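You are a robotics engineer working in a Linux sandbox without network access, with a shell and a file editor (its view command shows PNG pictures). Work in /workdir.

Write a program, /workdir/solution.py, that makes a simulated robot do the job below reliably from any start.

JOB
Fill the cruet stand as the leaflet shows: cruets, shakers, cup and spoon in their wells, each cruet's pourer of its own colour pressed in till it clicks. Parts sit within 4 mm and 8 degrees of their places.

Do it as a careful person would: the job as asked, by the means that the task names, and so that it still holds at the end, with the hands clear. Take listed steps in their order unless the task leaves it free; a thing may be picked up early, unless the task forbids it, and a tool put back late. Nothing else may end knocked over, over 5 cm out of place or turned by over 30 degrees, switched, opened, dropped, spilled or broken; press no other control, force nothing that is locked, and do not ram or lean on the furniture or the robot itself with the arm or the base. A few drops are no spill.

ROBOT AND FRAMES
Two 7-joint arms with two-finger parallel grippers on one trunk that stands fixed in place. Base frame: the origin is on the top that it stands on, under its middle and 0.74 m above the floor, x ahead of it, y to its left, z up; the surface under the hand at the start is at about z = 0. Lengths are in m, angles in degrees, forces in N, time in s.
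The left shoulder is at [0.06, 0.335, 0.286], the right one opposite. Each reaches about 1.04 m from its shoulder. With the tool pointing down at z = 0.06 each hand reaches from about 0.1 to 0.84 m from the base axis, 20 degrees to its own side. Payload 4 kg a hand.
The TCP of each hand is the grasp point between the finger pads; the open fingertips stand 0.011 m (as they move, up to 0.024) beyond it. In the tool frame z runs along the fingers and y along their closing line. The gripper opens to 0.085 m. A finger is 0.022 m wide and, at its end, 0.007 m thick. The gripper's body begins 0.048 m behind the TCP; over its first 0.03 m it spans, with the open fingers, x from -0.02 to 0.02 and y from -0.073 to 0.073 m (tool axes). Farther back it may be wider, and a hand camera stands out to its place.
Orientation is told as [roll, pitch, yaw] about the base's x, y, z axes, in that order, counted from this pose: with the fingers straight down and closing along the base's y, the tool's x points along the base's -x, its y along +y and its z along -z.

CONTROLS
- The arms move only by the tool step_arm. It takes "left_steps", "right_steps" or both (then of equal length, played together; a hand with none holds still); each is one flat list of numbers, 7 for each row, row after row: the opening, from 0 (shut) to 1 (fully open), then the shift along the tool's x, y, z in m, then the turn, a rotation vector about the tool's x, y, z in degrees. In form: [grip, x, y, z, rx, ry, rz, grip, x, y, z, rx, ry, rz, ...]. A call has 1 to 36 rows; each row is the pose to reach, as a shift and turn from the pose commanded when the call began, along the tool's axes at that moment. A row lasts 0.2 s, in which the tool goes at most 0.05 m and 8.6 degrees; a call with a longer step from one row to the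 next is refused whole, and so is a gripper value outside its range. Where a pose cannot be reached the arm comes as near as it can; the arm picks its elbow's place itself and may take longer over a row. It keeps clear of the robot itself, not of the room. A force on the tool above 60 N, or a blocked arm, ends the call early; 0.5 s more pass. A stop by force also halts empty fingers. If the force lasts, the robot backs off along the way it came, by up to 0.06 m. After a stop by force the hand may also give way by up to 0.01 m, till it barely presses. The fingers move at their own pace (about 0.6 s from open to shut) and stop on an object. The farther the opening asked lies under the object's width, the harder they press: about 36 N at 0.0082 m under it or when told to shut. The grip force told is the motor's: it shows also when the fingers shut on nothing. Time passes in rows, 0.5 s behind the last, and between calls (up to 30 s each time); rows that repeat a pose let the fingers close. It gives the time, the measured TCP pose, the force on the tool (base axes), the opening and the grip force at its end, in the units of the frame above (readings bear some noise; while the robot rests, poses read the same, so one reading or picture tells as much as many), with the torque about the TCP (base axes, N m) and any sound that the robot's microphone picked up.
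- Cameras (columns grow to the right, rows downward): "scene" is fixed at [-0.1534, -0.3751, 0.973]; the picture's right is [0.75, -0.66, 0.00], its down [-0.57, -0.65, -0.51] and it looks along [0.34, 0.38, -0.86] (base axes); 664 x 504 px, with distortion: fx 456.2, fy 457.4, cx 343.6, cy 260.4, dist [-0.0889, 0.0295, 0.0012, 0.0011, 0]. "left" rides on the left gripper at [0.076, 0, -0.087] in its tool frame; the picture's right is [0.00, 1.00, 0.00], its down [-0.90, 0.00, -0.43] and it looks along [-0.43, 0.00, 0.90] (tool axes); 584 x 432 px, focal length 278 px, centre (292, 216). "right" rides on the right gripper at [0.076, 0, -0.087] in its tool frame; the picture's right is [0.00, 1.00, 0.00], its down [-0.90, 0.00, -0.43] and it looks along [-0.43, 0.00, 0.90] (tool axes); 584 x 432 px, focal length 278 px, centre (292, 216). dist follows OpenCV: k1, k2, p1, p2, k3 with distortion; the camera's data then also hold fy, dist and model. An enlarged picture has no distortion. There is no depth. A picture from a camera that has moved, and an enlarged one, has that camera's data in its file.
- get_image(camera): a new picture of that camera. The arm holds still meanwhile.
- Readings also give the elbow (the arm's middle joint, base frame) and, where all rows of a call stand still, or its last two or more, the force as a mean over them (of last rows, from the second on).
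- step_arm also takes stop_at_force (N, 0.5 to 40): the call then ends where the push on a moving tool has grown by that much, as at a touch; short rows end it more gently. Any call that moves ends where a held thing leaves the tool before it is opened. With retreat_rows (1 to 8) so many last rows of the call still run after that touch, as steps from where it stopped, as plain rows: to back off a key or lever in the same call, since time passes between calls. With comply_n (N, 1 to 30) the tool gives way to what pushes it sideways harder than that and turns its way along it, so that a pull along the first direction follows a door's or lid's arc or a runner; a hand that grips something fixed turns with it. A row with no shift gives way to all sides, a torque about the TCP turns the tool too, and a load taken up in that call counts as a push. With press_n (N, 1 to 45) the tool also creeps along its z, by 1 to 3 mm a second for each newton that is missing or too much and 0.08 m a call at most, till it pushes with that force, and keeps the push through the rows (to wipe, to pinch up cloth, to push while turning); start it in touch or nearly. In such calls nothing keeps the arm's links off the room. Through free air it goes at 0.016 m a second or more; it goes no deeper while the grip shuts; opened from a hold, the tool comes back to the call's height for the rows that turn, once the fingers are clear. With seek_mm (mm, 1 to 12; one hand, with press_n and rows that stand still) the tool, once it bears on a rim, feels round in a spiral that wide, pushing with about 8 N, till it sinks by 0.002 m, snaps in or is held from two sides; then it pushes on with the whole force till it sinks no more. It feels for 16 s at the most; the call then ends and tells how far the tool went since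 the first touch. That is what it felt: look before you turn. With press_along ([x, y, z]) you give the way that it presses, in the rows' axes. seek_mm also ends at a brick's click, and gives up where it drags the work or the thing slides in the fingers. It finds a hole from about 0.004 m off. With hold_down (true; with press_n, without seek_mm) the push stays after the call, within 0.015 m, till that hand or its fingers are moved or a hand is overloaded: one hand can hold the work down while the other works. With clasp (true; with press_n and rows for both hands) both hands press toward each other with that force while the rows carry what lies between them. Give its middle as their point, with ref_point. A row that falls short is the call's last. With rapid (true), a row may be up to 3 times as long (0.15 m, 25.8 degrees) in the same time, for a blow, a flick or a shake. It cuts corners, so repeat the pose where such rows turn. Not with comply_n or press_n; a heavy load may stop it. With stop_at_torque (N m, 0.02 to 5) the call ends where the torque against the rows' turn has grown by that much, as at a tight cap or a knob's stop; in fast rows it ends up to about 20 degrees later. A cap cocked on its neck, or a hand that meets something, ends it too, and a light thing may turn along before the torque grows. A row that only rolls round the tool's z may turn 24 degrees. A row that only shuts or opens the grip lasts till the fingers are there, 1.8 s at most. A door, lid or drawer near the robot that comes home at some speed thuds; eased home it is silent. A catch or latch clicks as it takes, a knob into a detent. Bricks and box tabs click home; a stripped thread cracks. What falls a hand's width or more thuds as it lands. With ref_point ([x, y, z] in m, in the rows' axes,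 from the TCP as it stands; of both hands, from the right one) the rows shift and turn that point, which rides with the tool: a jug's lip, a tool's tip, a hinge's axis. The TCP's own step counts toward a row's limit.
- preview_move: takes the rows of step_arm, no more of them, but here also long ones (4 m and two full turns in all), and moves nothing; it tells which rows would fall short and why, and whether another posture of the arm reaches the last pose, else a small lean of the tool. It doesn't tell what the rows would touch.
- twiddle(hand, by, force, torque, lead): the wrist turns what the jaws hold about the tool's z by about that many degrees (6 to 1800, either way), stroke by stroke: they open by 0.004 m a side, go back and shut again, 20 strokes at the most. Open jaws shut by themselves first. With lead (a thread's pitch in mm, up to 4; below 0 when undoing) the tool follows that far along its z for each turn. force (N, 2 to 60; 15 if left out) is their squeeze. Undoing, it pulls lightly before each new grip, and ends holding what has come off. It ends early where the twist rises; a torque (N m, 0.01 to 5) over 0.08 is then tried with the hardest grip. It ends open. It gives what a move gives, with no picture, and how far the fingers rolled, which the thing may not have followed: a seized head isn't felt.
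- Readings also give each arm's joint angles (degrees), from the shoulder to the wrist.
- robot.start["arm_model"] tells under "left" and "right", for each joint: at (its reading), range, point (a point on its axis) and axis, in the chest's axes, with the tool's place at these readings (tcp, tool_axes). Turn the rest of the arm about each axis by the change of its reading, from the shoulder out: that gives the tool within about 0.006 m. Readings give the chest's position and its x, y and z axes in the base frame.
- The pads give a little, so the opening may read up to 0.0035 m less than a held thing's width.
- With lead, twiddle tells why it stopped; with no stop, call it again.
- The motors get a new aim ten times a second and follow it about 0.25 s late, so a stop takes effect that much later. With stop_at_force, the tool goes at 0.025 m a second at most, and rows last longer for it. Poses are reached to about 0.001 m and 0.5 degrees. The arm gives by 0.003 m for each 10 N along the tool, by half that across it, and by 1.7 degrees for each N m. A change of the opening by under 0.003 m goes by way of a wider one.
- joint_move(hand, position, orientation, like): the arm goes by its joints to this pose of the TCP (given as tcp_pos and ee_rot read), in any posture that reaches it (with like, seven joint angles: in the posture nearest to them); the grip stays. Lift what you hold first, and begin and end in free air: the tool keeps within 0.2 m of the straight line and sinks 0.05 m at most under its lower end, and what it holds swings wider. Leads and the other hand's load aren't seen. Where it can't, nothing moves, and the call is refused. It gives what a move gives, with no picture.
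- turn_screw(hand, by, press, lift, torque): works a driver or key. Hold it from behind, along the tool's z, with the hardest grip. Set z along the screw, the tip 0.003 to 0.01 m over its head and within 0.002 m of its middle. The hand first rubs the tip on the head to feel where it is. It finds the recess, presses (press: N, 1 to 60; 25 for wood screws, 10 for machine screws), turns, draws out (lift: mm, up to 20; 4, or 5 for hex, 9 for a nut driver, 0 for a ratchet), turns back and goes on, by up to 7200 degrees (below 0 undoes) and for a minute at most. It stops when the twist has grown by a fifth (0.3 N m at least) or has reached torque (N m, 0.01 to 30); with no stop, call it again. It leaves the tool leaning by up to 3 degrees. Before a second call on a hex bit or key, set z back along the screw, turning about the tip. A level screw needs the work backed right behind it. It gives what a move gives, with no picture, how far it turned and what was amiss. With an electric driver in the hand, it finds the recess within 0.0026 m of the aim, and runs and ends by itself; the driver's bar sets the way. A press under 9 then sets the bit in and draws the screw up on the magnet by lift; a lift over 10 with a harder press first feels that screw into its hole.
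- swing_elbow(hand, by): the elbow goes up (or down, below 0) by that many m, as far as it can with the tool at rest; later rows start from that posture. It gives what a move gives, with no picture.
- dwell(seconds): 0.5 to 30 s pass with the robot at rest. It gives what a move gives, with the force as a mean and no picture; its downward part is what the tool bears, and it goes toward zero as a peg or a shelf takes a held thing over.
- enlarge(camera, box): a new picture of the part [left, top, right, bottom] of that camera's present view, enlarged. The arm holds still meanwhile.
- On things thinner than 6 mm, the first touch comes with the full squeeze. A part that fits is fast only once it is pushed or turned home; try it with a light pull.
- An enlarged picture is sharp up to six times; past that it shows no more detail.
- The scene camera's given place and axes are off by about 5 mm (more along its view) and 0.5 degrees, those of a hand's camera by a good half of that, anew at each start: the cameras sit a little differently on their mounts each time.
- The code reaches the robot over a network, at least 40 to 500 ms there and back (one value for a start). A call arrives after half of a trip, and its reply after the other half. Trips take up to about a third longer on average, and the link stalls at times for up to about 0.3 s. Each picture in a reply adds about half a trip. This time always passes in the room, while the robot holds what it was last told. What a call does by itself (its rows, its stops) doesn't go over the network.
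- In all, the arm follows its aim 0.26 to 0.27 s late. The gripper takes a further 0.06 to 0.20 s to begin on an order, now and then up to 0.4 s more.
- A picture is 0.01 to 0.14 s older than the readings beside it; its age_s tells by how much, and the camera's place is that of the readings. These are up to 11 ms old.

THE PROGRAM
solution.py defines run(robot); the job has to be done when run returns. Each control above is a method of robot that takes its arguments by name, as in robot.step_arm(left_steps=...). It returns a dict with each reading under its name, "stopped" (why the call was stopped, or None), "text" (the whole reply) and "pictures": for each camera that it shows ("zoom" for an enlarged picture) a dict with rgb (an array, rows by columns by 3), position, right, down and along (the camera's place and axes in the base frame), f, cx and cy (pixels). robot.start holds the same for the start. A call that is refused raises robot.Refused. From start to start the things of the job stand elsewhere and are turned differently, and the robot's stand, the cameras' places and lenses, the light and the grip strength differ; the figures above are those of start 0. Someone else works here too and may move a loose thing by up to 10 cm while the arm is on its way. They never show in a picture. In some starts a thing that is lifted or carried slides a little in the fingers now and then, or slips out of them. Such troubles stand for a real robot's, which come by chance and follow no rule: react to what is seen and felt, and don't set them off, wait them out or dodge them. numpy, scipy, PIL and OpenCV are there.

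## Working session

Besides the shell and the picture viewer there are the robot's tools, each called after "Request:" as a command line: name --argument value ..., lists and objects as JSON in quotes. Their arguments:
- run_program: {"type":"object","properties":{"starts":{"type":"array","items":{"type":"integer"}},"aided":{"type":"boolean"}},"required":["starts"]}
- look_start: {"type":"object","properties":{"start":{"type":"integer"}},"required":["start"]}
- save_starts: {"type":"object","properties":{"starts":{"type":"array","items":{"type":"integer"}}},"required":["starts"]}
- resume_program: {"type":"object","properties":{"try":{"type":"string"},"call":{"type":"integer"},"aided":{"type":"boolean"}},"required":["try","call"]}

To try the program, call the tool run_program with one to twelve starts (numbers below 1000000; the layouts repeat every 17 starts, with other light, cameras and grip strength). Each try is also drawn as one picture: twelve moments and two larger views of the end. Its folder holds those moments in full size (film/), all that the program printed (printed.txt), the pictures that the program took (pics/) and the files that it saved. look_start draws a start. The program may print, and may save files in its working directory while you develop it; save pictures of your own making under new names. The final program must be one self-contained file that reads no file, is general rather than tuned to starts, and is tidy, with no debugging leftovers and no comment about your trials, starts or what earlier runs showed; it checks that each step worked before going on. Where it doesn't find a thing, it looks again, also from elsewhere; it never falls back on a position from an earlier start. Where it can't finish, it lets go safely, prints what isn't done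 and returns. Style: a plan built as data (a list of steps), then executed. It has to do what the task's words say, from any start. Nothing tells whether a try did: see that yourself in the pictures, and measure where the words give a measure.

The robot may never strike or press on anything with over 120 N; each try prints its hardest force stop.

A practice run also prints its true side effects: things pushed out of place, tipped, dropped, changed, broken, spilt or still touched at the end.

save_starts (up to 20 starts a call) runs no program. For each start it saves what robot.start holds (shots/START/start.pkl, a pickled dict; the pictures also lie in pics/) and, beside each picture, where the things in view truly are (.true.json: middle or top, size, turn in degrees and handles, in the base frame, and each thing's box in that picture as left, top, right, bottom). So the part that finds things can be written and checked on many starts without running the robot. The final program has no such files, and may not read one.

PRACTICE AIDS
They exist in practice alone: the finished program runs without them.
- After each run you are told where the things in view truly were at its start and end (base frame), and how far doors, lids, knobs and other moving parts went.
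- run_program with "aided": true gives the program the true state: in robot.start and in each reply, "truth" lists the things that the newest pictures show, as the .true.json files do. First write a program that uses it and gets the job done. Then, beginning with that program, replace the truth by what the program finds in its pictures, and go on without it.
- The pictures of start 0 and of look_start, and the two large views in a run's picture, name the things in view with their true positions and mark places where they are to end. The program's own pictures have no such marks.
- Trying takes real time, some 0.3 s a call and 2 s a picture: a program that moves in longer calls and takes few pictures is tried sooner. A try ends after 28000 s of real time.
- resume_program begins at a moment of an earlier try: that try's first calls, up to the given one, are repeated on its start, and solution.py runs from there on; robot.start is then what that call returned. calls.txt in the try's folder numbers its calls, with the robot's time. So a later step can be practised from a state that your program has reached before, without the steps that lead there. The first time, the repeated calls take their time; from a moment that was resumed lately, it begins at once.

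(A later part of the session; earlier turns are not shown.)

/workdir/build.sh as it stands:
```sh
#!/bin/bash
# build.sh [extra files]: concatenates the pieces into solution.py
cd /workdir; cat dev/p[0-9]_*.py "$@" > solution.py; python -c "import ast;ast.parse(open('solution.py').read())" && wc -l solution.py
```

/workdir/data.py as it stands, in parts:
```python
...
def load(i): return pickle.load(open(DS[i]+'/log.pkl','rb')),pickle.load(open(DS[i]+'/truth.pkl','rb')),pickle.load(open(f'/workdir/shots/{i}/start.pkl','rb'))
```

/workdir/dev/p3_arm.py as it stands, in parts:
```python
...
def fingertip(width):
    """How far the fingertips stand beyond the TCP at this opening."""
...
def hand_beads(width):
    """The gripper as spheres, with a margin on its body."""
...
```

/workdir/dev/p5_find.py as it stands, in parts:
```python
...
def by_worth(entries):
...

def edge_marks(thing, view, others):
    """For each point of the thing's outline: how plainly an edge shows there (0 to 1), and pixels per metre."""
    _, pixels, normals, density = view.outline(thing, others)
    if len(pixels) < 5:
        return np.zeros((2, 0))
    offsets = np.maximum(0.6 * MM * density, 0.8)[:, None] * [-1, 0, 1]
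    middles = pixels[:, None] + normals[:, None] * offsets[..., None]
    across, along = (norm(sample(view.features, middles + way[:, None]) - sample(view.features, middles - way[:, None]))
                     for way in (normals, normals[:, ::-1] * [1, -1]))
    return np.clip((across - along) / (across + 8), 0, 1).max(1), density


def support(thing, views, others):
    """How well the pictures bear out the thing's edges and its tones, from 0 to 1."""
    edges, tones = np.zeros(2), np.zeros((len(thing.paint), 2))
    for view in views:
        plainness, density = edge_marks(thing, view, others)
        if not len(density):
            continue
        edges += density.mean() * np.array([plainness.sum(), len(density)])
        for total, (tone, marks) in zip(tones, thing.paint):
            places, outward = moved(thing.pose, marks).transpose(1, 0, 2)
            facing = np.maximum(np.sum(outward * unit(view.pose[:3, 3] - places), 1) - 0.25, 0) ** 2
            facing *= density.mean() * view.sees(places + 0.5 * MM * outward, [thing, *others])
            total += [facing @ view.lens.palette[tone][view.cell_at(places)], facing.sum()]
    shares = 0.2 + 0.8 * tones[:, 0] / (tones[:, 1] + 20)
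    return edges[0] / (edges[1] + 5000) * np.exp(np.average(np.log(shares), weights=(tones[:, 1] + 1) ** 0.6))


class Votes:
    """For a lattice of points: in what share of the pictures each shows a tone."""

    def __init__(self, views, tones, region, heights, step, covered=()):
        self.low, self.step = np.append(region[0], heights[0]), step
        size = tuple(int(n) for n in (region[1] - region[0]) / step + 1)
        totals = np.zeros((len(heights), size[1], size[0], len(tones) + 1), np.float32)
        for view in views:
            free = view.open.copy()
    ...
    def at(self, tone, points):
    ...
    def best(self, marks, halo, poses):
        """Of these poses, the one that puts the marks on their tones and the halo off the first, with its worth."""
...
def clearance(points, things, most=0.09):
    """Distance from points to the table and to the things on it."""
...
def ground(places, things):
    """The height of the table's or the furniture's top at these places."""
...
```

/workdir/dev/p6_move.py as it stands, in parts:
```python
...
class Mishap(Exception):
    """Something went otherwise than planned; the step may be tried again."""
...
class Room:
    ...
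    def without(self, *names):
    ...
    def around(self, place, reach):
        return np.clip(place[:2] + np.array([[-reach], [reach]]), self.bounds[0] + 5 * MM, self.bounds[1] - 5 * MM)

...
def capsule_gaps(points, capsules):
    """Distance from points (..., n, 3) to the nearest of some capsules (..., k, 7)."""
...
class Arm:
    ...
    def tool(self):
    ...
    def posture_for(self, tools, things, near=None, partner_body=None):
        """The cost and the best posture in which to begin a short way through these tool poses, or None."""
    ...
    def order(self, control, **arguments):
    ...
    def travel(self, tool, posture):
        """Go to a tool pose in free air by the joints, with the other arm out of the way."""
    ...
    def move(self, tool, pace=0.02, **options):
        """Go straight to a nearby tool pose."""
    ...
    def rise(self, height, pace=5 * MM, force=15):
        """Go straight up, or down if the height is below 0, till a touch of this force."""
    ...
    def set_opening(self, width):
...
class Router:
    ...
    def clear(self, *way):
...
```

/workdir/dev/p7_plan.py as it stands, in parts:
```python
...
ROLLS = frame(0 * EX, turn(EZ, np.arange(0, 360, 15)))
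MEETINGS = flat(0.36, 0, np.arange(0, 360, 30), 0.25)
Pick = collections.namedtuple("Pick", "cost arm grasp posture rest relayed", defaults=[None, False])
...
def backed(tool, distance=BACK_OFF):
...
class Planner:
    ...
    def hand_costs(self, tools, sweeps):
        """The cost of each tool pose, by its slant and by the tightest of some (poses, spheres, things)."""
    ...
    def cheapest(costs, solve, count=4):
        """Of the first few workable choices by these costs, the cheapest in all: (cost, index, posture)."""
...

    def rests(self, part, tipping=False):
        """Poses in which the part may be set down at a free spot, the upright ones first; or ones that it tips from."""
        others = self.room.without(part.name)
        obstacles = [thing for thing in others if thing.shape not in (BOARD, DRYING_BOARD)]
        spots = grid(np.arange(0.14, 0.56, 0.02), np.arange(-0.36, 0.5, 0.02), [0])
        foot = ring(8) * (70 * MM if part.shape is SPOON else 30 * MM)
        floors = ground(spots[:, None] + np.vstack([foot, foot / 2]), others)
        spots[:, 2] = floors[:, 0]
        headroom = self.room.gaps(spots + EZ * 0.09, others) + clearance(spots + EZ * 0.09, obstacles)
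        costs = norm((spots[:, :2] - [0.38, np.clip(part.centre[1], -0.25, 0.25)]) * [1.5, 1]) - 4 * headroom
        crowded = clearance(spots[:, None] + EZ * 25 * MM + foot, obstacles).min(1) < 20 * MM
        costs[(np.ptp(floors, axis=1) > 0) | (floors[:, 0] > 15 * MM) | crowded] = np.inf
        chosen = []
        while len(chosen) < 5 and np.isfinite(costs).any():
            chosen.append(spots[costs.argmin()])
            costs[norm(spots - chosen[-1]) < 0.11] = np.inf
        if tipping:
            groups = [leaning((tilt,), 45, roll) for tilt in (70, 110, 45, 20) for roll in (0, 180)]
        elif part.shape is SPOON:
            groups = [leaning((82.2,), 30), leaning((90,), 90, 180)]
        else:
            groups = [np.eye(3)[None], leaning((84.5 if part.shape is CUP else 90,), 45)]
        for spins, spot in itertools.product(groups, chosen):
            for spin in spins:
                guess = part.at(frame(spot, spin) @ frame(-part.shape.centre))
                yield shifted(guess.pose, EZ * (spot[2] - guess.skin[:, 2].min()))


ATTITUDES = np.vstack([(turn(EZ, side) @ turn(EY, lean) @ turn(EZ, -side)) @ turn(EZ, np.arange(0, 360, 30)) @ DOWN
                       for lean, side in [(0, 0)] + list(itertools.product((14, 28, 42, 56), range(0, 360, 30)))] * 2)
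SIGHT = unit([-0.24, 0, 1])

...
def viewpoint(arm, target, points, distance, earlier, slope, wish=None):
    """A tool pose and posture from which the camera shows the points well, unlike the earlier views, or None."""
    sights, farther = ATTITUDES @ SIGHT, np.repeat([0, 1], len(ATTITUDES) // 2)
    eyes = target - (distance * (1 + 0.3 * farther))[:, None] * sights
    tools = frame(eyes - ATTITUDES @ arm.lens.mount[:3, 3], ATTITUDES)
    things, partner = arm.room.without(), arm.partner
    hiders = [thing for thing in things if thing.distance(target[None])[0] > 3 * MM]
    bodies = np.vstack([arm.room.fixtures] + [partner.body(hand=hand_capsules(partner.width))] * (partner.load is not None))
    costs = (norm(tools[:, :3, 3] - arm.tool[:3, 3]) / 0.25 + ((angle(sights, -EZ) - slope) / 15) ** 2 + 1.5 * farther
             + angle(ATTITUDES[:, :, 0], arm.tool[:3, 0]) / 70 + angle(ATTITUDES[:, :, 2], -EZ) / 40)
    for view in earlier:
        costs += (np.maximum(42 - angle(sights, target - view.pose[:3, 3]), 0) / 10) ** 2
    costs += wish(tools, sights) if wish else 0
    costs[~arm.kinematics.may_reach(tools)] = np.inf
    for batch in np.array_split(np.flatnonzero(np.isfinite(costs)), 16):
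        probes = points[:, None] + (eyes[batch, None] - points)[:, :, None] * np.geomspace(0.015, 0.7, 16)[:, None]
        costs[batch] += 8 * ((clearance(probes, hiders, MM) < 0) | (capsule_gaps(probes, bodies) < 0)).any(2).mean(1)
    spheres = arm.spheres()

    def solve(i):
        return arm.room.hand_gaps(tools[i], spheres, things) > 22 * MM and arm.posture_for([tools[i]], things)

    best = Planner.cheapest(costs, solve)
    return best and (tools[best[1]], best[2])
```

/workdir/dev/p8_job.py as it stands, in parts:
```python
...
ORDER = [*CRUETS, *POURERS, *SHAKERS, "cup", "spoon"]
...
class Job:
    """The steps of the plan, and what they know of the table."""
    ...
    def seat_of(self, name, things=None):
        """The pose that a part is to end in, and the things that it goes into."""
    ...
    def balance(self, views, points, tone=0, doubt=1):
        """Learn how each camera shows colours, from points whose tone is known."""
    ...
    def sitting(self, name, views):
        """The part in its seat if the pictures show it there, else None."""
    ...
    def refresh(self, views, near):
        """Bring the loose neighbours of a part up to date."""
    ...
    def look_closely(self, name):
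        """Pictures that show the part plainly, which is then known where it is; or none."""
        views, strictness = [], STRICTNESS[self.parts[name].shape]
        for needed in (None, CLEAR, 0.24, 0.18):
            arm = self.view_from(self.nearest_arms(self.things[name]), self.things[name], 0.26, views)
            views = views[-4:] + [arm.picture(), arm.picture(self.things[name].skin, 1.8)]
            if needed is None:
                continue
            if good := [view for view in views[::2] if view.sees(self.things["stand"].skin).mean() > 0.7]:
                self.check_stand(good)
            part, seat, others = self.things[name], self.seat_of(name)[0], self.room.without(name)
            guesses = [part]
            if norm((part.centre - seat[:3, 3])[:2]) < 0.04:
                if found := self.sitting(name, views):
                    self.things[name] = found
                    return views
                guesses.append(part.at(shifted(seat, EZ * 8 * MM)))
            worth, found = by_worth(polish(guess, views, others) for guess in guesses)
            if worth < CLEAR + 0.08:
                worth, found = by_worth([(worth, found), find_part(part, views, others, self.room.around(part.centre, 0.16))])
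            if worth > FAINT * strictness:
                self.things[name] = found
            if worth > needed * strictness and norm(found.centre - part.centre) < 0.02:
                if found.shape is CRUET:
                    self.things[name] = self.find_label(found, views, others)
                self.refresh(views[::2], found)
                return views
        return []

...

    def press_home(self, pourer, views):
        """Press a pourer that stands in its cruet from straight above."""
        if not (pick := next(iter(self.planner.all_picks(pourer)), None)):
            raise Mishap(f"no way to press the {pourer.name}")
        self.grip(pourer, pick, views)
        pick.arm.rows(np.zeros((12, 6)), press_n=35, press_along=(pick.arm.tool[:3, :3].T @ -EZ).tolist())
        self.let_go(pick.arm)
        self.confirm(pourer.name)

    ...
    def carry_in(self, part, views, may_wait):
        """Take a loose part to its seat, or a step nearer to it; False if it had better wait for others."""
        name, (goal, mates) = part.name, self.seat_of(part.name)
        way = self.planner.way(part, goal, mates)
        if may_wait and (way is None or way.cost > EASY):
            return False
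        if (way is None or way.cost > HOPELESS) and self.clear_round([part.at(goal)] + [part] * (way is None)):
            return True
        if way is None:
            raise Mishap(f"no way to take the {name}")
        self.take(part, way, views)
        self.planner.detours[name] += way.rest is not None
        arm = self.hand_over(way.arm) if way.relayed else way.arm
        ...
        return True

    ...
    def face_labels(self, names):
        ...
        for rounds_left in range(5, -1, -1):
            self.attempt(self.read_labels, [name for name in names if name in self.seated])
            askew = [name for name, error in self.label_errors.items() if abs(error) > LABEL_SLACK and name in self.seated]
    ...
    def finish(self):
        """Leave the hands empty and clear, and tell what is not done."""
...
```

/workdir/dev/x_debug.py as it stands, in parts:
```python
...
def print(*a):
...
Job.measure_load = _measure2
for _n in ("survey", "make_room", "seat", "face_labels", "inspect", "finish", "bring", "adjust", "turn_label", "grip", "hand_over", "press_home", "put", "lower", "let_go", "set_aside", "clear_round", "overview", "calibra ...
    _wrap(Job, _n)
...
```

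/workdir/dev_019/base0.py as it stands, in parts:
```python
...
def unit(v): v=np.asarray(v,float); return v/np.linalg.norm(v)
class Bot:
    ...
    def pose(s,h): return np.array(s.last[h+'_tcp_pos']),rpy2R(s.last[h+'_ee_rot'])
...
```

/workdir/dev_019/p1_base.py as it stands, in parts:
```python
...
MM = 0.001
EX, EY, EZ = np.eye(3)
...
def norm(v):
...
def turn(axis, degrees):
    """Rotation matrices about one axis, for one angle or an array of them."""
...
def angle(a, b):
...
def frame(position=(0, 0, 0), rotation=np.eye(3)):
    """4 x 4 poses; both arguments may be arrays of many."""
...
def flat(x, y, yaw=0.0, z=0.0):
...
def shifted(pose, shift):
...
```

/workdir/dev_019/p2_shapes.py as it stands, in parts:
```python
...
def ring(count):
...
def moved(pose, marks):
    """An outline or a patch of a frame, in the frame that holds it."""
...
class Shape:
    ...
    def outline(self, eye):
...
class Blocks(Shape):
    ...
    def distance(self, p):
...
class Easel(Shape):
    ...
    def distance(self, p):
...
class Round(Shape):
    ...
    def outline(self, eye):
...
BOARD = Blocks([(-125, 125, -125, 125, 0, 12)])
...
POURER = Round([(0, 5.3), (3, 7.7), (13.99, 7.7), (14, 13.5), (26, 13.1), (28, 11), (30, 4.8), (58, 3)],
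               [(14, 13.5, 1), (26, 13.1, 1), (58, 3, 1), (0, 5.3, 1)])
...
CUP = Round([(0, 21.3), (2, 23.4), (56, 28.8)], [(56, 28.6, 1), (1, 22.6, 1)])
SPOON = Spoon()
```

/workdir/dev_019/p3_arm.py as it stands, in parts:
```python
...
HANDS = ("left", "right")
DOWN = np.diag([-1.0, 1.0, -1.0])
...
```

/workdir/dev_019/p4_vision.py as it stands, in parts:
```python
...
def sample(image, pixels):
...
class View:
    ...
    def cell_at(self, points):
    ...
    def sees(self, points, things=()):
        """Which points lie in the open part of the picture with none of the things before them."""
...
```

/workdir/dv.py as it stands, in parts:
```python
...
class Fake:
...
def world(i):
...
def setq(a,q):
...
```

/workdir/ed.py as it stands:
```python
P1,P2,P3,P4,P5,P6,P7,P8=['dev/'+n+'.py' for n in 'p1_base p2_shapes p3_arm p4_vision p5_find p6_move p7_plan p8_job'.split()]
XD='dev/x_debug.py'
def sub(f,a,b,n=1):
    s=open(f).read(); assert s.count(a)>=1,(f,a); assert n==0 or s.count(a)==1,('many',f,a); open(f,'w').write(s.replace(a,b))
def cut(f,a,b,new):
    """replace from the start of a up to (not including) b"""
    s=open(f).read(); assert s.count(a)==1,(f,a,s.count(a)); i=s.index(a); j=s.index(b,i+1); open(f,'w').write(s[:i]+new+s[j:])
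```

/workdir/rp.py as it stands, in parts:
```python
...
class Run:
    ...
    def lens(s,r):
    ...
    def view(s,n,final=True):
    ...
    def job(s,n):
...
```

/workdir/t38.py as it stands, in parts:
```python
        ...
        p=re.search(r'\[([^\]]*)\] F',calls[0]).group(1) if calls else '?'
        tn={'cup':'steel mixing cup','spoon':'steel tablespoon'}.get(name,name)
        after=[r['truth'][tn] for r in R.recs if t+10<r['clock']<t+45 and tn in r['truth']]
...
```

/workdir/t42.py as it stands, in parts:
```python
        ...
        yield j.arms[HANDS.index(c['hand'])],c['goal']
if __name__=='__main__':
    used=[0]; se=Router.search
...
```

```bash
cd /workdir && cat > t46.py <<'E'
"""edge and tone evidence of the seated spoon, present or absent"""
from rp import *
import re,dv
def parts(thing,views,others):
    e=np.zeros(2)
    for v in views:
        p,dn=edge_marks(thing,v,others)
        if len(dn): e+=dn.mean()*np.array([p.sum(),len(dn)])
    E=e[0]/(e[1]+5000); s=support(thing,views,others); return E,s/max(E,1e-6),e[1]
sup=support; last=[]
def s2(*a): r=sup(*a); last.append((r,a[0])); return r
for d in sys.argv[1:]:
    R=Run(d); out=[]; groups=[]; cur=[]
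    for r in R.recs[:-1]:
        key=(tuple(r['stack']),)
        if r['stack'][-1:] in (['look'],['read_labels'],['inspect']) and (not cur or (R.recs[cur[-1]]['stack']==r['stack'] and len(cur)<(6 if r['stack'][-1]=='inspect' else 4))): cur.append(r['number'])
        else:
            if len(cur)>=4: groups.append(cur)
            cur=[r['number']] if r['stack'][-1:] in (['look'],['read_labels'],['inspect']) else []
    if len(cur)>=4: groups.append(cur)
    for g in groups:
        r=R.recs[g[-1]]; t=r['truth'].get('steel tablespoon'); j=R.job(min(g[-1]+1,len(R.recs)-1))
        if not t or 'stand' not in j.things: continue
        ideal=j.parts['spoon'].at(j.seat_of('spoon')[0]); there=norm(ideal.centre-t['centre'])<.008
        V=[R.view(n) for n in g]
        if sum(v.sees(ideal.skin).mean()>.7 for v in V)<3: continue
        last.clear(); dv.support=s2; dv.FAINT=0; j.sitting('spoon',V); dv.support=sup
        if not last: out.append('%s:none'%('T' if there else 'F')); continue
        p=by_worth(last)[1]; E,T,n=parts(p,V,j.room.without('spoon'))
        out.append('%s:%.2f*%.2f'%('T' if there else 'F',E,T)+('(%.0f/%d)'%(90-angle(p.pose[:3,2],ideal.pose[:3,1]),t['tilt']) if there else ''))
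    print(d[4:],' '.join(out),flush=True)
E
export OMP_NUM_THREADS=1; (python t46.py $(cd runs; ls -d 018_start*) > tmp/o1.txt 2>&1 & python t46.py $(cd runs; ls -d 019_start*) > tmp/o2.txt 2>&1; wait); cat tmp/o1.txt tmp/o2.txt | tail -30 | cut -c1-250
```

```text
start0 F:0.16*0.29 T:0.45*0.59(5/5)
start1 F:0.11*0.22 F:0.13*0.30 F:0.13*0.27 F:0.12*0.33 T:0.47*0.69(5/5)
start12 F:0.21*0.38 F:0.17*0.51
start13 F:0.13*0.23 F:0.16*0.21 T:0.44*0.53(5/5)
start2 F:0.18*0.27 F:0.14*0.24 T:0.42*0.54(5/5) T:0.44*0.60(5/5)
start3 F:0.15*0.28 T:0.39*0.49(4/5)
start4 F:0.15*0.25 F:0.15*0.29 T:0.43*0.62(5/5)
start6 F:0.17*0.26 F:0.12*0.25 F:0.18*0.27 T:0.16*0.72(1/5) T:0.43*0.56(4/5)
start7 F:0.21*0.29 T:0.49*0.53(1/1)
start9 F:0.19*0.26 F:0.19*0.28 F:0.14*0.20 F:0.12*0.26 T:0.46*0.68(5/5)
start34 
start35 F:0.12*0.26 F:0.14*0.27 F:0.12*0.30 T:0.46*0.47(5/5) T:0.42*0.33(4/5) T:0.45*0.51(4/5) T:0.41*0.53(-0/0) T:0.48*0.77(1/0) T:0.45*0.66(0/0)
start36 F:0.15*0.23 F:0.22*0.20 F:0.20*0.30 T:0.42*0.31(5/5) T:0.46*0.39(1/1) T:0.41*0.64(3/1) T:0.43*0.54(1/1)
start37 F:0.13*0.33 F:0.16*0.31 T:0.39*0.59(4/5) T:0.17*0.80(-2/5) T:0.36*0.71(-0/1) T:0.46*0.75(2/1) T:0.43*0.71(2/1)
start38 F:0.18*0.26 F:0.18*0.20 F:0.15*0.31 T:0.40*0.74(5/5)
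start41 F:0.15*0.29 F:0.13*0.22 F:0.18*0.29 T:0.43*0.62(5/5) T:0.46*0.54(1/1) T:0.49*0.72(2/1) T:0.48*0.70(1/1)
start42 F:0.16*0.28 F:0.11*0.45 F:0.18*0.31 T:0.41*0.43(5/5) T:0.44*0.58(1/1) T:0.47*0.67(2/1) T:0.50*0.70(3/1) T:0.45*0.57(1/1) T:0.51*0.67(1/1) T:0.45*0.58(2/1) T:0.51*0.67(2/1) T:0.45*0.47(1/1)
start44 F:0.18*0.31 T:0.49*0.45(4/5) T:0.47*0.57(0/0) T:0.43*0.62(1/0) T:0.41*0.65(1/0)
start46 F:0.18*0.25 F:0.20*0.28 T:0.42*0.67(4/5) T:0.49*0.73(0/0) T:0.51*0.71(1/0) T:0.40*0.64(1/0)
start47 F:0.12*0.25 F:0.18*0.28 T:0.40*0.51(5/5) T:0.47*0.46(0/0) T:0.49*0.69(1/0) T:0.48*0.67(1/0)
start49 F:0.18*0.27 F:0.14*0.31 F:0.13*0.27 T:0.48*0.73(5/5) T:0.49*0.45(-0/1) T:0.49*0.72(1/1) T:0.49*0.66(1/1)
start50 F:0.17*0.27 T:0.43*0.47(-1/0) T:0.50*0.67(2/0) T:0.45*0.55(1/0)
```

```bash
cd /workdir && python - <<'E'
from ed import *
cut(P5,"def edge_marks(thing, view, others):","class Votes:",'''def edge_marks(thing, view, others):
    """For each point of the thing's outline: how plainly an edge shows there (0 to 1), and pixels per metre."""
    _, pixels, normals, density = view.outline(thing, others)
    if len(pixels) < 5:
        return np.zeros((2, 0))
    offsets = np.maximum(0.6 * MM * density, 0.8)[:, None] * [-1, 0, 1]
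    middles = pixels[:, None] + normals[:, None] * offsets[..., None]
    across, along = (norm(sample(view.features, middles + way[:, None]) - sample(view.features, middles - way[:, None]))
                     for way in (normals, normals[:, ::-1] * [1, -1]))
    return np.clip((across - along) / (across + 8), 0, 1).max(1), density


def support(thing, views, others):
    """How well the pictures bear out the thing's edges and its tones, from 0 to 1.

    A spoon that stands on end mirrors what is round it, so that only its edges tell.
    """
    edges, tones = np.zeros(2), np.zeros((len(thing.paint), 2))
    for view in views:
        plainness, density = edge_marks(thing, view, others)
        if not len(density):
            continue
        edges += density.mean() * np.array([plainness.sum(), len(density)])
        for total, (tone, marks) in zip(tones, thing.paint):
            places, outward = moved(thing.pose, marks).transpose(1, 0, 2)
            facing = np.maximum(np.sum(outward * unit(view.pose[:3, 3] - places), 1) - 0.25, 0) ** 2
            facing *= density.mean() * view.sees(places + 0.5 * MM * outward, [thing, *others])
            total += [facing @ view.lens.palette[tone][view.cell_at(places)], facing.sum()]
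    shares = 0.2 + 0.8 * tones[:, 0] / (tones[:, 1] + 20)
    if thing.shape is SPOON and thing.pose[2, 2] > 0.98:
        shares[:] = 0.48
    return edges[0] / (edges[1] + 5000) * np.exp(np.average(np.log(shares), weights=(tones[:, 1] + 1) ** 0.6))


''')
E
export OMP_NUM_THREADS=1; python t46.py 018_start6 019_start37 019_start35 | cut -c1-250
cat > t47.py <<'E'
"""coverage: can a part at a random place be fetched?"""
import warnings; warnings.simplefilter('ignore')
from dv import *
seed=int(sys.argv[1]); rng=np.random.default_rng(seed); out=[]; t0=time.time()
def scatter(job,name,rng,region=None):
    part=job.parts[name]; others=job.room.without(name)
    while True:
        lo,hi=(np.array([0.03,job.room.bounds[0,1]]),np.array([0.745,job.room.bounds[1,1]])) if region is None else region
        spot=np.append(rng.uniform(lo,hi),0); sh=part.shape
        tilt,roll={SPOON:[(82.2,0),(90,180)][rng.random()<.35],CUP:[(0,0),(84.5,0),(180,0)][rng.choice(3,p=[.3,.55,.15])],POURER:(93,0)}.get(sh,(90*(rng.random()<.85),0))
        g=part.at(frame(spot,turn(EZ,rng.uniform(0,360))@turn(EX,-tilt)@turn(EZ,roll))@frame(-sh.centre)); fl=ground(g.skin,others)
        if np.ptp(fl)>0 or fl.max()>.015: continue
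        g=g.at(shifted(g.pose,EZ*(fl[0]-g.skin[:,2].min()+2e-4)))
        if clearance(g.skin+EZ*.002,others).min()<0 or g.low[1]<job.room.bounds[0,1] or g.high[0]>.745 or capsule_gaps(g.skin,job.room.fixtures).min()<0: continue
        return g,tilt,roll
def setup(i,name):
    room,arms,parts=world(i); job=Job(Fake(arms[0].robot.start)); job.things.update(room.things); job.room.bounds=room.bounds; job.room.unseen_height=0
    for a in job.arms: setq(a,a.parking[1])
    for n in ORDER[:ORDER.index(name)]: job.things[n]=job.parts[n].at(job.seat_of(n)[0]); job.seated.add(n)
    return job
if __name__=='__main__':
  while time.time()-t0<float(sys.argv[2]):
    i=int(rng.integers(17)); name=ORDER[rng.integers(12)]; job=setup(i,name); g,tilt,roll=scatter(job,name,rng); job.things[name]=g
    if hasattr(job.room,'admit_part'): job.room.admit_part(g)
    t=time.time(); w=job.planner.way(g,*job.seat_of(name))
    near=min((clearance(g.skin+EZ*.0,[o],1).min() if False else o.distance(g.skin).min(),o.name) for o in job.room.without(name) if 'board' not in o.name or o.distance(g.skin).min()>.002)
    out.append(dict(i=i,name=name,pose=g.pose,c=g.centre,tilt=tilt,roll=roll,cost=w.cost if w else None,wall=(g.low[1]-job.room.bounds[0,1],.745-g.high[0]),near=near,fix=capsule_gaps(g.skin,job.room.fixtures).min(),dt=time.time()-t))
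  pickle.dump(out,open('tmp/cov%d.pkl'%seed,'wb'))
E
(python t47.py 1 400 & python t47.py 2 400; wait); cat > t48.py <<'E'
import pickle,sys,numpy as np
r=sum((pickle.load(open('tmp/cov%s.pkl'%s,'rb')) for s in sys.argv[1:]),[])
bad=[x for x in r if x['cost'] is None or x['cost']>60]; print(len(r),len(bad),'dt max %.0f'%max(x['dt'] for x in r))
for x in sorted(bad,key=lambda x:x['c'][0]): print(x['i'],x['name'].split()[-1],np.round(x['c'][:2]*1e3).astype(int),x['tilt'],x['roll'],x['cost'] and int(x['cost']),'wall',np.round(np.array(x['wall'])*1e3).astype(int),'fix%.0f'%(x['fix']*1e3),'%.0f %s'%(x['near'][0]*1e3,x['near'][1][:7]))
E
python t48.py 1 2 | head -70
```

```text
start6 F:0.17*0.48 F:0.13*0.48 F:0.18*0.48 T:0.39*0.48(5/5) T:0.43*0.48(4/5)
start37 F:0.13*0.48 F:0.16*0.48 T:0.39*0.48(4/5) T:0.39*0.48(5/5) T:0.36*0.48(-0/1) T:0.46*0.48(2/1) T:0.43*0.48(2/1)
start35 F:0.12*0.48 F:0.18*0.48 F:0.12*0.48 T:0.46*0.48(5/5) T:0.42*0.48(4/5) T:0.45*0.48(4/5) T:0.41*0.48(-0/0) T:0.48*0.48(1/0) T:0.45*0.48(0/0)
769 102 dt max 16
9 pourer [  31 -396] 93 0 None wall [181 697] fix0 134 drying 
9 spoon [ 33 393] 90 180 None wall [970 645] fix8 82 bamboo 
1 pourer [  38 -468] 93 0 None wall [216 678] fix77 165 drying 
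9 pourer [  40 -543] 93 0 None wall [ 33 691] fix134 168 yellow 
6 pourer [  42 -509] 93 0 None wall [ 15 690] fix99 172 yellow 
4 shaker [  47 -434] 90 0 None wall [ 84 675] fix16 175 drying 
5 pourer [  53 -451] 93 0 None wall [ 90 662] fix53 195 drying 
1 cruet [  54 -545] 90 0 None wall [ 98 666] fix102 133 purple 
6 cruet [  54 -498] 90 0 None wall [ 18 628] fix90 135 yellow 
6 pourer [  68 -472] 93 0 None wall [ 52 659] fix62 185 drying 
11 cruet [ 70 511] 90 0 None wall [1103  651] fix71 96 salt sh
13 pourer [ 75 523] 93 0 None wall [1159  642] fix122 200 bamboo 
4 cruet [  79 -445] 90 0 None wall [ 47 640] fix6 121 yellow 
12 cruet [  80 -202] 0 0 64 wall [428 642] fix57 113 yellow 
16 cup [  80 -430] 84.5 0 None wall [184 629] fix23 98 drying 
9 cruet [ 85 -12] 90 0 None wall [532 636] fix10 51 stand
11 shaker [  88 -421] 90 0 None wall [196 638] fix6 125 spoon
2 spoon [ 95 480] 90 180 None wall [866 614] fix44 101 bamboo 
9 pourer [ 100 -572] 93 0 None wall [ 15 614] fix179 164 drying 
14 cruet [ 102 -250] 90 0 None wall [211 580] fix16 30 cup
3 pourer [104 560] 93 0 None wall [1145  611] fix169 140 bamboo 
0 cruet [117 431] 90 0 None wall [959 567] fix34 1 lemon c
10 shaker [ 124 -494] 90 0 None wall [ 24 600] fix87 127 cup
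10 pourer [124 327] 93 0 None wall [851 602] fix1 89 bamboo 
9 cruet [125   7] 90 0 None wall [551 594] fix51 10 stand
16 shaker [ 136 -503] 90 0 None wall [114 579] fix102 73 cup
6 cruet [ 138 -298] 90 0 None wall [203 548] fix3 22 yellow 
8 spoon [ 147 -294] 90 180 None wall [396 560] fix10 27 stand
7 cruet [ 149 -321] 90 0 None wall [276 550] fix6 31 drying 
15 cruet [152 738] 90 0 None wall [1140  534] fix324 118 bamboo 
9 spoon [152 138] 90 180 None wall [676 567] fix100 3 stand
0 shaker [156 613] 90 0 None wall [1142  551] fix216 124 bamboo 
5 shaker [ 159 -419] 90 0 None wall [ 96 555] fix45 88 drying 
12 cruet [160 409] 90 0 68 wall [999 557] fix19 34 salt sh
6 shaker [173 645] 90 0 None wall [1168  536] fix262 143 bamboo 
13 shaker [ 184 -449] 90 0 None wall [170 526] fix85 9 spoon
3 shaker [184 597] 90 0 None wall [1163  527] fix214 128 bamboo 
12 cruet [ 214 -564] 90 0 66 wall [ 33 475] fix168 46 drying 
16 spoon [220 188] 90 180 None wall [774 504] fix113 2 bamboo 
13 shaker [228 552] 90 0 None wall [1173  479] fix209 141 bamboo 
3 spoon [230 603] 82.2 0 None wall [1169  452] fix246 130 bamboo 
13 pourer [ 233 -526] 93 0 None wall [106 486] fix180 14 spoon
12 pourer [ 239 -552] 93 0 None wall [ 71 492] fix207 40 drying 
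3 pourer [258 587] 93 0 None wall [1160  469] fix243 123 bamboo 
13 cruet [268 553] 90 0 None wall [1146  448] fix192 84 syrup c
15 cruet [292 734] 90 0 None wall [1134  400] fix352 102 bamboo 
15 spoon [327 747] 82.2 0 None wall [1167  355] fix385 135 bamboo 
3 spoon [ 330 -498] 90 180 74 wall [ 40 377] fix238 16 drying 
3 cruet [ 332 -245] 90 0 None wall [296 388] fix208 30 spoon
12 pourer [ 339 -424] 93 0 None wall [204 382] fix223 76 cup
11 pourer [ 346 -423] 93 0 None wall [200 385] fix235 99 cup
13 pourer [ 351 -478] 93 0 None wall [160 365] fix249 4 drying 
6 cruet [365 654] 90 0 None wall [1182  319] fix345 151 bamboo 
12 cruet [394 479] 0 0 61 wall [1110  328] fix292 96 bamboo 
15 spoon [ 418 -319] 90 180 67 wall [ 99 262] fix240 20 drying 
1 shaker [ 421 -673] 90 0 None wall [  2 286] fix418 113 spoon
5 pourer [434  -3] 93 0 None wall [535 281] fix342 9 orange 
3 cruet [444 607] 90 0 None wall [1172  241] fix376 130 bamboo 
14 spoon [ 461 -412] 90 180 73 wall [ 32 239] fix332 39 drying 
14 spoon [463 668] 90 180 None wall [1138  215] fix431 110 bamboo 
14 spoon [491 696] 90 180 None wall [1160  190] fix448 130 bamboo 
4 pourer [503 642] 93 0 None wall [1174  213] fix477 148 bamboo 
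3 cruet [ 517 -568] 90 0 None wall [  6 165] fix412 137 drying 
14 cruet [558 703] 90 0 None wall [1146  150] fix544 17 lemon c
6 cruet [ 580 -207] 90 0 None wall [315 103] fix423 2 leaflet
5 shaker [581 631] 90 0 None wall [1161  127] fix514 156 bamboo 
9 pourer [ 612 -507] 93 0 None wall [ 78 105] fix504 184 drying 
12 cruet [615 530] 90 0 None wall [1125   76] fix507 186 bamboo 
10 pourer [ 638 -143] 93 0 None wall [398  76] fix527 14 leaflet
```

```bash
cd /workdir && python - <<'E'
from ed import *
sub(P7,'''    def rests(self, part, tipping=False):''','''    def tug(self, part):
        """An arm, its posture, and its tool poses to draw a cornered part into the open by a fingertip; or None."""
        others, spheres = self.room.without(part.name), hand_beads(0)
        walls = [thing for thing in others if thing.shape is not BOARD]
        top = part.skin[np.argmax(part.skin[:, 2] - norm((part.skin - part.centre)[:, :2]) / 4)]
        pulls = ring(16) * 50 * MM
        trails = part.skin + EZ * 3 * MM + pulls[:, None, None] * np.linspace(0, 1, 5)[:, None, None]
        gaps = np.minimum(self.room.gaps(trails, others), capsule_gaps(trails, self.room.fixtures)).min(2)
        ends = (part.skin + pulls[:, None]) * [1, 1, 0] + EZ * (part.low[2] + 15 * MM)
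        scope = np.minimum(np.minimum(self.room.gaps(ends + EZ * 0.04, walls), capsule_gaps(ends, self.room.fixtures)), 0.05).mean(1)
        costs = norm((part.centre + pulls - [0.38, 0, 0])[:, :2] * [2, 1]) - 3 * scope
        costs[gaps.min(1) < np.minimum(gaps[:, 0], 0) - MM] = np.inf
        tools = backed(frame(top, ATTITUDES), fingertip(0))
        for pull, arm in itertools.product(pulls[np.argsort(costs)[:np.isfinite(costs).sum()]], self.arms):
            ways = shifted(tools[:, None], np.array([EZ * 30 * MM, 0 * pull, pull, pull + EZ * 30 * MM]))
            if best := self.cheapest(self.hand_costs(tools, [(ways[:, i], spheres, others) for i in range(4)]),
                                     lambda i: arm.posture_for(ways[i], others)):
                return arm, best[2], ways[best[1]]
        return None

    def rests(self, part, tipping=False):''')
cut(P7,"ATTITUDES = np.vstack(","SIGHT = ","")
sub(P7,"MEETINGS = flat(","""ATTITUDES = np.vstack([(turn(EZ, side) @ turn(EY, lean) @ turn(EZ, -side)) @ turn(EZ, np.arange(0, 360, 30)) @ DOWN
                       for lean, side in [(0, 0), *itertools.product((14, 28, 42, 56), range(0, 360, 30))]])
MEETINGS = flat(""")
sub(P7,"""    sights, farther = ATTITUDES @ SIGHT, np.repeat([0, 1], len(ATTITUDES) // 2)
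""","""    spins, farther = np.vstack([ATTITUDES] * 2), np.repeat([0, 1], len(ATTITUDES))
    sights = spins @ SIGHT
""")
sub(P7,"frame(eyes - ATTITUDES @ arm.lens.mount[:3, 3], ATTITUDES)","frame(eyes - spins @ arm.lens.mount[:3, 3], spins)")
sub(P7,"angle(ATTITUDES[:, :, 0], arm.tool[:3, 0]) / 70 + angle(ATTITUDES[:, :, 2], -EZ) / 40)","angle(spins[:, :, 0], arm.tool[:3, 0]) / 70 + angle(spins[:, :, 2], -EZ) / 40)")
sub(P8,'''    def press_home(self''','''    def draw_out(self, part):
        """Draw a part that cannot be gripped where it lies a little way into the open, with a fingertip on top of it."""
        if not (plan := self.planner.tug(part)):
            raise Mishap(f"no way to take the {part.name}")
        arm, posture, (above, start, end, _) = plan
        arm.set_opening(0)
        arm.travel(above, posture)
        if arm.rise(-40 * MM, 1.5 * MM, 3)["stopped"]:
            arm.rise(-1.5 * MM)
            arm.move(shifted(arm.tool, (end - start)[:3, 3]), pace=3 * MM, stop_at_force=15)
        arm.rise(30 * MM)

    def press_home(self''')
sub(P8,'''        if way is None:
            raise Mishap(f"no way to take the {name}")
''','''        if way is None:
            self.draw_out(part)
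            return True
''')
sub(P8,"""                self.refresh(views[::2], found)
""","""                self.refresh(views[::2], found)
                self.room.bounds[1, 0] = max(self.room.bounds[1, 0], found.high[0])
""")
sub(P6,"self.bounds[0] + 5 * MM, self.bounds[1] - 5 * MM)","self.bounds[0] + 5 * MM, self.bounds[1] + [20 * MM, -5 * MM])")
sub(XD,'"adjust", ','"adjust", "draw_out", ')
E
sed -n '/^def ring/,/^$/p' dev/p2_shapes.py; cat > t49.py <<'E'
import sys; sys.argv=[sys.argv[0],'0']+sys.argv[1:]
from t47 import *
r=sum((pickle.load(open('tmp/cov%s.pkl'%s,'rb')) for s in sys.argv[2:3]),[]); res=[]
for x in sorted([x for x in r if x['cost'] is None],key=lambda x:x['c'][0]):
    job=setup(x['i'],x['name']); g=job.things[x['name']]=job.parts[x['name']].at(x['pose']); job.room.bounds[1,0]=max(job.room.bounds[1,0],g.high[0]); s='?'; t=time.time()
    for k in range(4):
        if job.planner.way(g,*job.seat_of(g.name)): s='ok%d'%k; break
        if not (p:=job.planner.tug(g)): s='notug%d'%k; break
        g=job.things[g.name]=g.at(shifted(g.pose,(p[2][2]-p[2][1])[:3,3]))
    res.append('%s%s:%s'%(x['name'].split()[-1][:3],np.round(x['c'][:2]*1e3).astype(int).tolist(),s))
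print(sum(':ok' in a for a in res),len(res),' '.join(a for a in res if ':ok' not in a))
E
export OMP_NUM_THREADS=1; (timeout 550 python t49.py 1 & timeout 550 python t49.py 2; wait)
```

```text
def ring(count):
    return turn(EZ, np.arange(count) * 360 / count) @ EX

41 48 pou[31, -396]:notug0 spo[33, 393]:? pou[42, -509]:notug0 spo[220, 188]:? cru[268, 553]:notug0 cru[558, 703]:notug0 pou[713, -267]:notug0
39 47 pou[40, -543]:notug0 cru[54, -498]:notug0 cru[85, -12]:? spo[95, 480]:? cru[125, 7]:? spo[230, 603]:notug0 cru[365, 654]:notug0 cru[444, 607]:notug0
```

```bash
cd /workdir; grep -h "> adjust.*pourer" runs/019_start*/log.txt | wc -l; grep -h "read_labels  *= " runs/019_start*/log.txt | sed -E 's/.*None //; s/ cpu.*//' | head -40; cat > mkresume.py <<'E'
"""mkresume.py RUN n 'code' -> dev/x_resume.py ; prints the call to resume from"""
from rp import *
import base64,zlib
R=Run(sys.argv[1]); n=int(sys.argv[2]); r=R.recs[n]; nx=R.recs[min(n+1,len(R.recs)-1)]
S={k:v for k,v in R.S.items() if k not in('pictures','truth','text')}; S['pictures']={h:{k:(np.zeros(v.shape,np.uint8) if k=='rgb' else v) for k,v in R.S['pictures'][h].items()} for h in HANDS}
L={h:[(x['mount'],x['stretch'],x['balance']) for x in R.recs if x.get('hand')==h][-1] for h in HANDS}
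blob=base64.b64encode(zlib.compress(pickle.dumps((S,L,r['readings'],nx['things'],nx['seated'],r['bounds'])))).decode()
open('dev/x_resume.py','w').write('''
import base64, zlib
def _run(robot):
    global PATIENCE, _CAP
    S, L, readings, things, seated, bounds = pickle.loads(zlib.decompress(base64.b64decode(%r)))
    robot.start = S
    job = Job(robot); job.readings.update(readings); job.room.bounds, job.room.unseen_height, job.seated = bounds, 0, seated
    al = {t.name: t for t in job.furniture} | job.parts
    job.things.update({k: al[k].at(p) for k, p in things.items()})
    for a in job.arms:
        a.lens.mount, a.lens.stretch = L[a.hand][:2]; a.lens.balance(*L[a.hand][2]); a.opening = a.width
    job.arms[0].order("dwell", seconds=0.5)
    PATIENCE = job.readings["clock"] + %s; _CAP = PATIENCE + 300
    %s
    job.finish()
'''%(blob,sys.argv[4] if len(sys.argv)>4 else 600,sys.argv[3]))
print('call',r['call'],'clock',r['clock'])
E
python mkresume.py 019_start38 164 "job.seat(['green pourer']); job.things['oil cruet']=job.things['oil cruet']; job.label_errors['oil cruet']=20; job.attempt(job.turn_label,'oil cruet'); job.face_labels(CRUETS)" 700 && ./build.sh dev/x_debug.py dev/x_resume.py
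```

```text
1
oil -1.0/-2 bal -26.7/-28 lem 29.3/30 syr -1.5/1
oil -1.0/-2 bal -0.3/-2 lem 0.9/1 syr -0.5/1
oil -3.0/-2 bal -1.3/-2 lem 0.9/1 syr 1.5/1
oil -179.9/-180 bal -160.0/-160 lem -1.2/-2 syr 0.1/0
oil 1.9/0 bal 0.6/0 lem -1.2/-2 syr 0.1/0
oil 2.9/0 bal -0.4/0 lem -1.2/-2 syr -1.0/0
oil 1.1/0 bal -1.1/0 lem -2.2/-1 syr 4.7/6
oil 1.1/0 bal 0.9/0 lem -2.2/-1 syr 1.3/2
oil -1.9/0 bal 0.9/0 lem -1.2/-1 syr 0.3/2
oil -5.0/-5 bal 47.3/47 lem 1.2/2 syr -1.6/0
oil -0.5/0 bal -0.1/0 lem 0.2/2 syr -1.6/0
oil -0.6/-1 bal 31.7/31 lem -1.3/-1 syr -0.4/-1
oil -2.6/-1 bal -0.6/-1 lem -1.4/-1 syr -0.4/-1
oil -0.6/-1 bal -0.6/-1 lem -0.4/-1 syr -1.4/-1
oil -151.2/-150 bal 73.0/73 lem -74.0/-75 syr -2.1/0
oil 2.6/1 bal 2.7/1 lem -1.1/-1 syr -1.1/0
oil 4.6/1 bal 1.7/1 lem -1.1/-1 syr -1.1/0
oil -1.4/-4 bal 0.7/1 lem 2.9/-1 syr -0.1/0
oil -2.4/-4 bal 1.7/1 lem -0.1/-1 syr -1.1/0
oil -1.4/-4 bal 0.7/1 lem 1.9/-1 syr -2.1/0
oil 1.6/0 bal -1.3/-1 lem 0.1/-1 syr -3.3/-3
oil -27.3/-29 bal -1.9/-2 lem 1.1/1 syr -79.1/-79
oil -0.8/-2 bal -1.9/-2 lem 1.1/1 syr -0.7/0
oil -1.8/-2 bal -1.9/-2 lem 2.1/1 syr -1.7/0
oil 4.1/3 bal -1.0/-1 lem 1.9/1 syr -0.2/-1
oil -0.8/-1 bal -1.0/-1 lem 1.9/1 syr -0.2/-1
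oil 1.2/-1 bal 0.0/-1 lem 0.9/1 syr -1.2/-1
oil -0.3/0 bal -7.2/-8 lem 0.6/0 syr -88.9/-89
oil -0.3/0 bal 0.1/0 lem -0.4/0 syr -0.0/0
oil 0.7/0 bal -0.9/0 lem 0.6/0 syr -0.0/0
oil 0.1/0 bal 1.1/1 lem -1.0/-1 syr 0.0/0
oil 0.1/0 bal 0.1/0 lem -1.0/-1 syr 0.0/0
call 732 clock 1497.5
2521 solution.py
```

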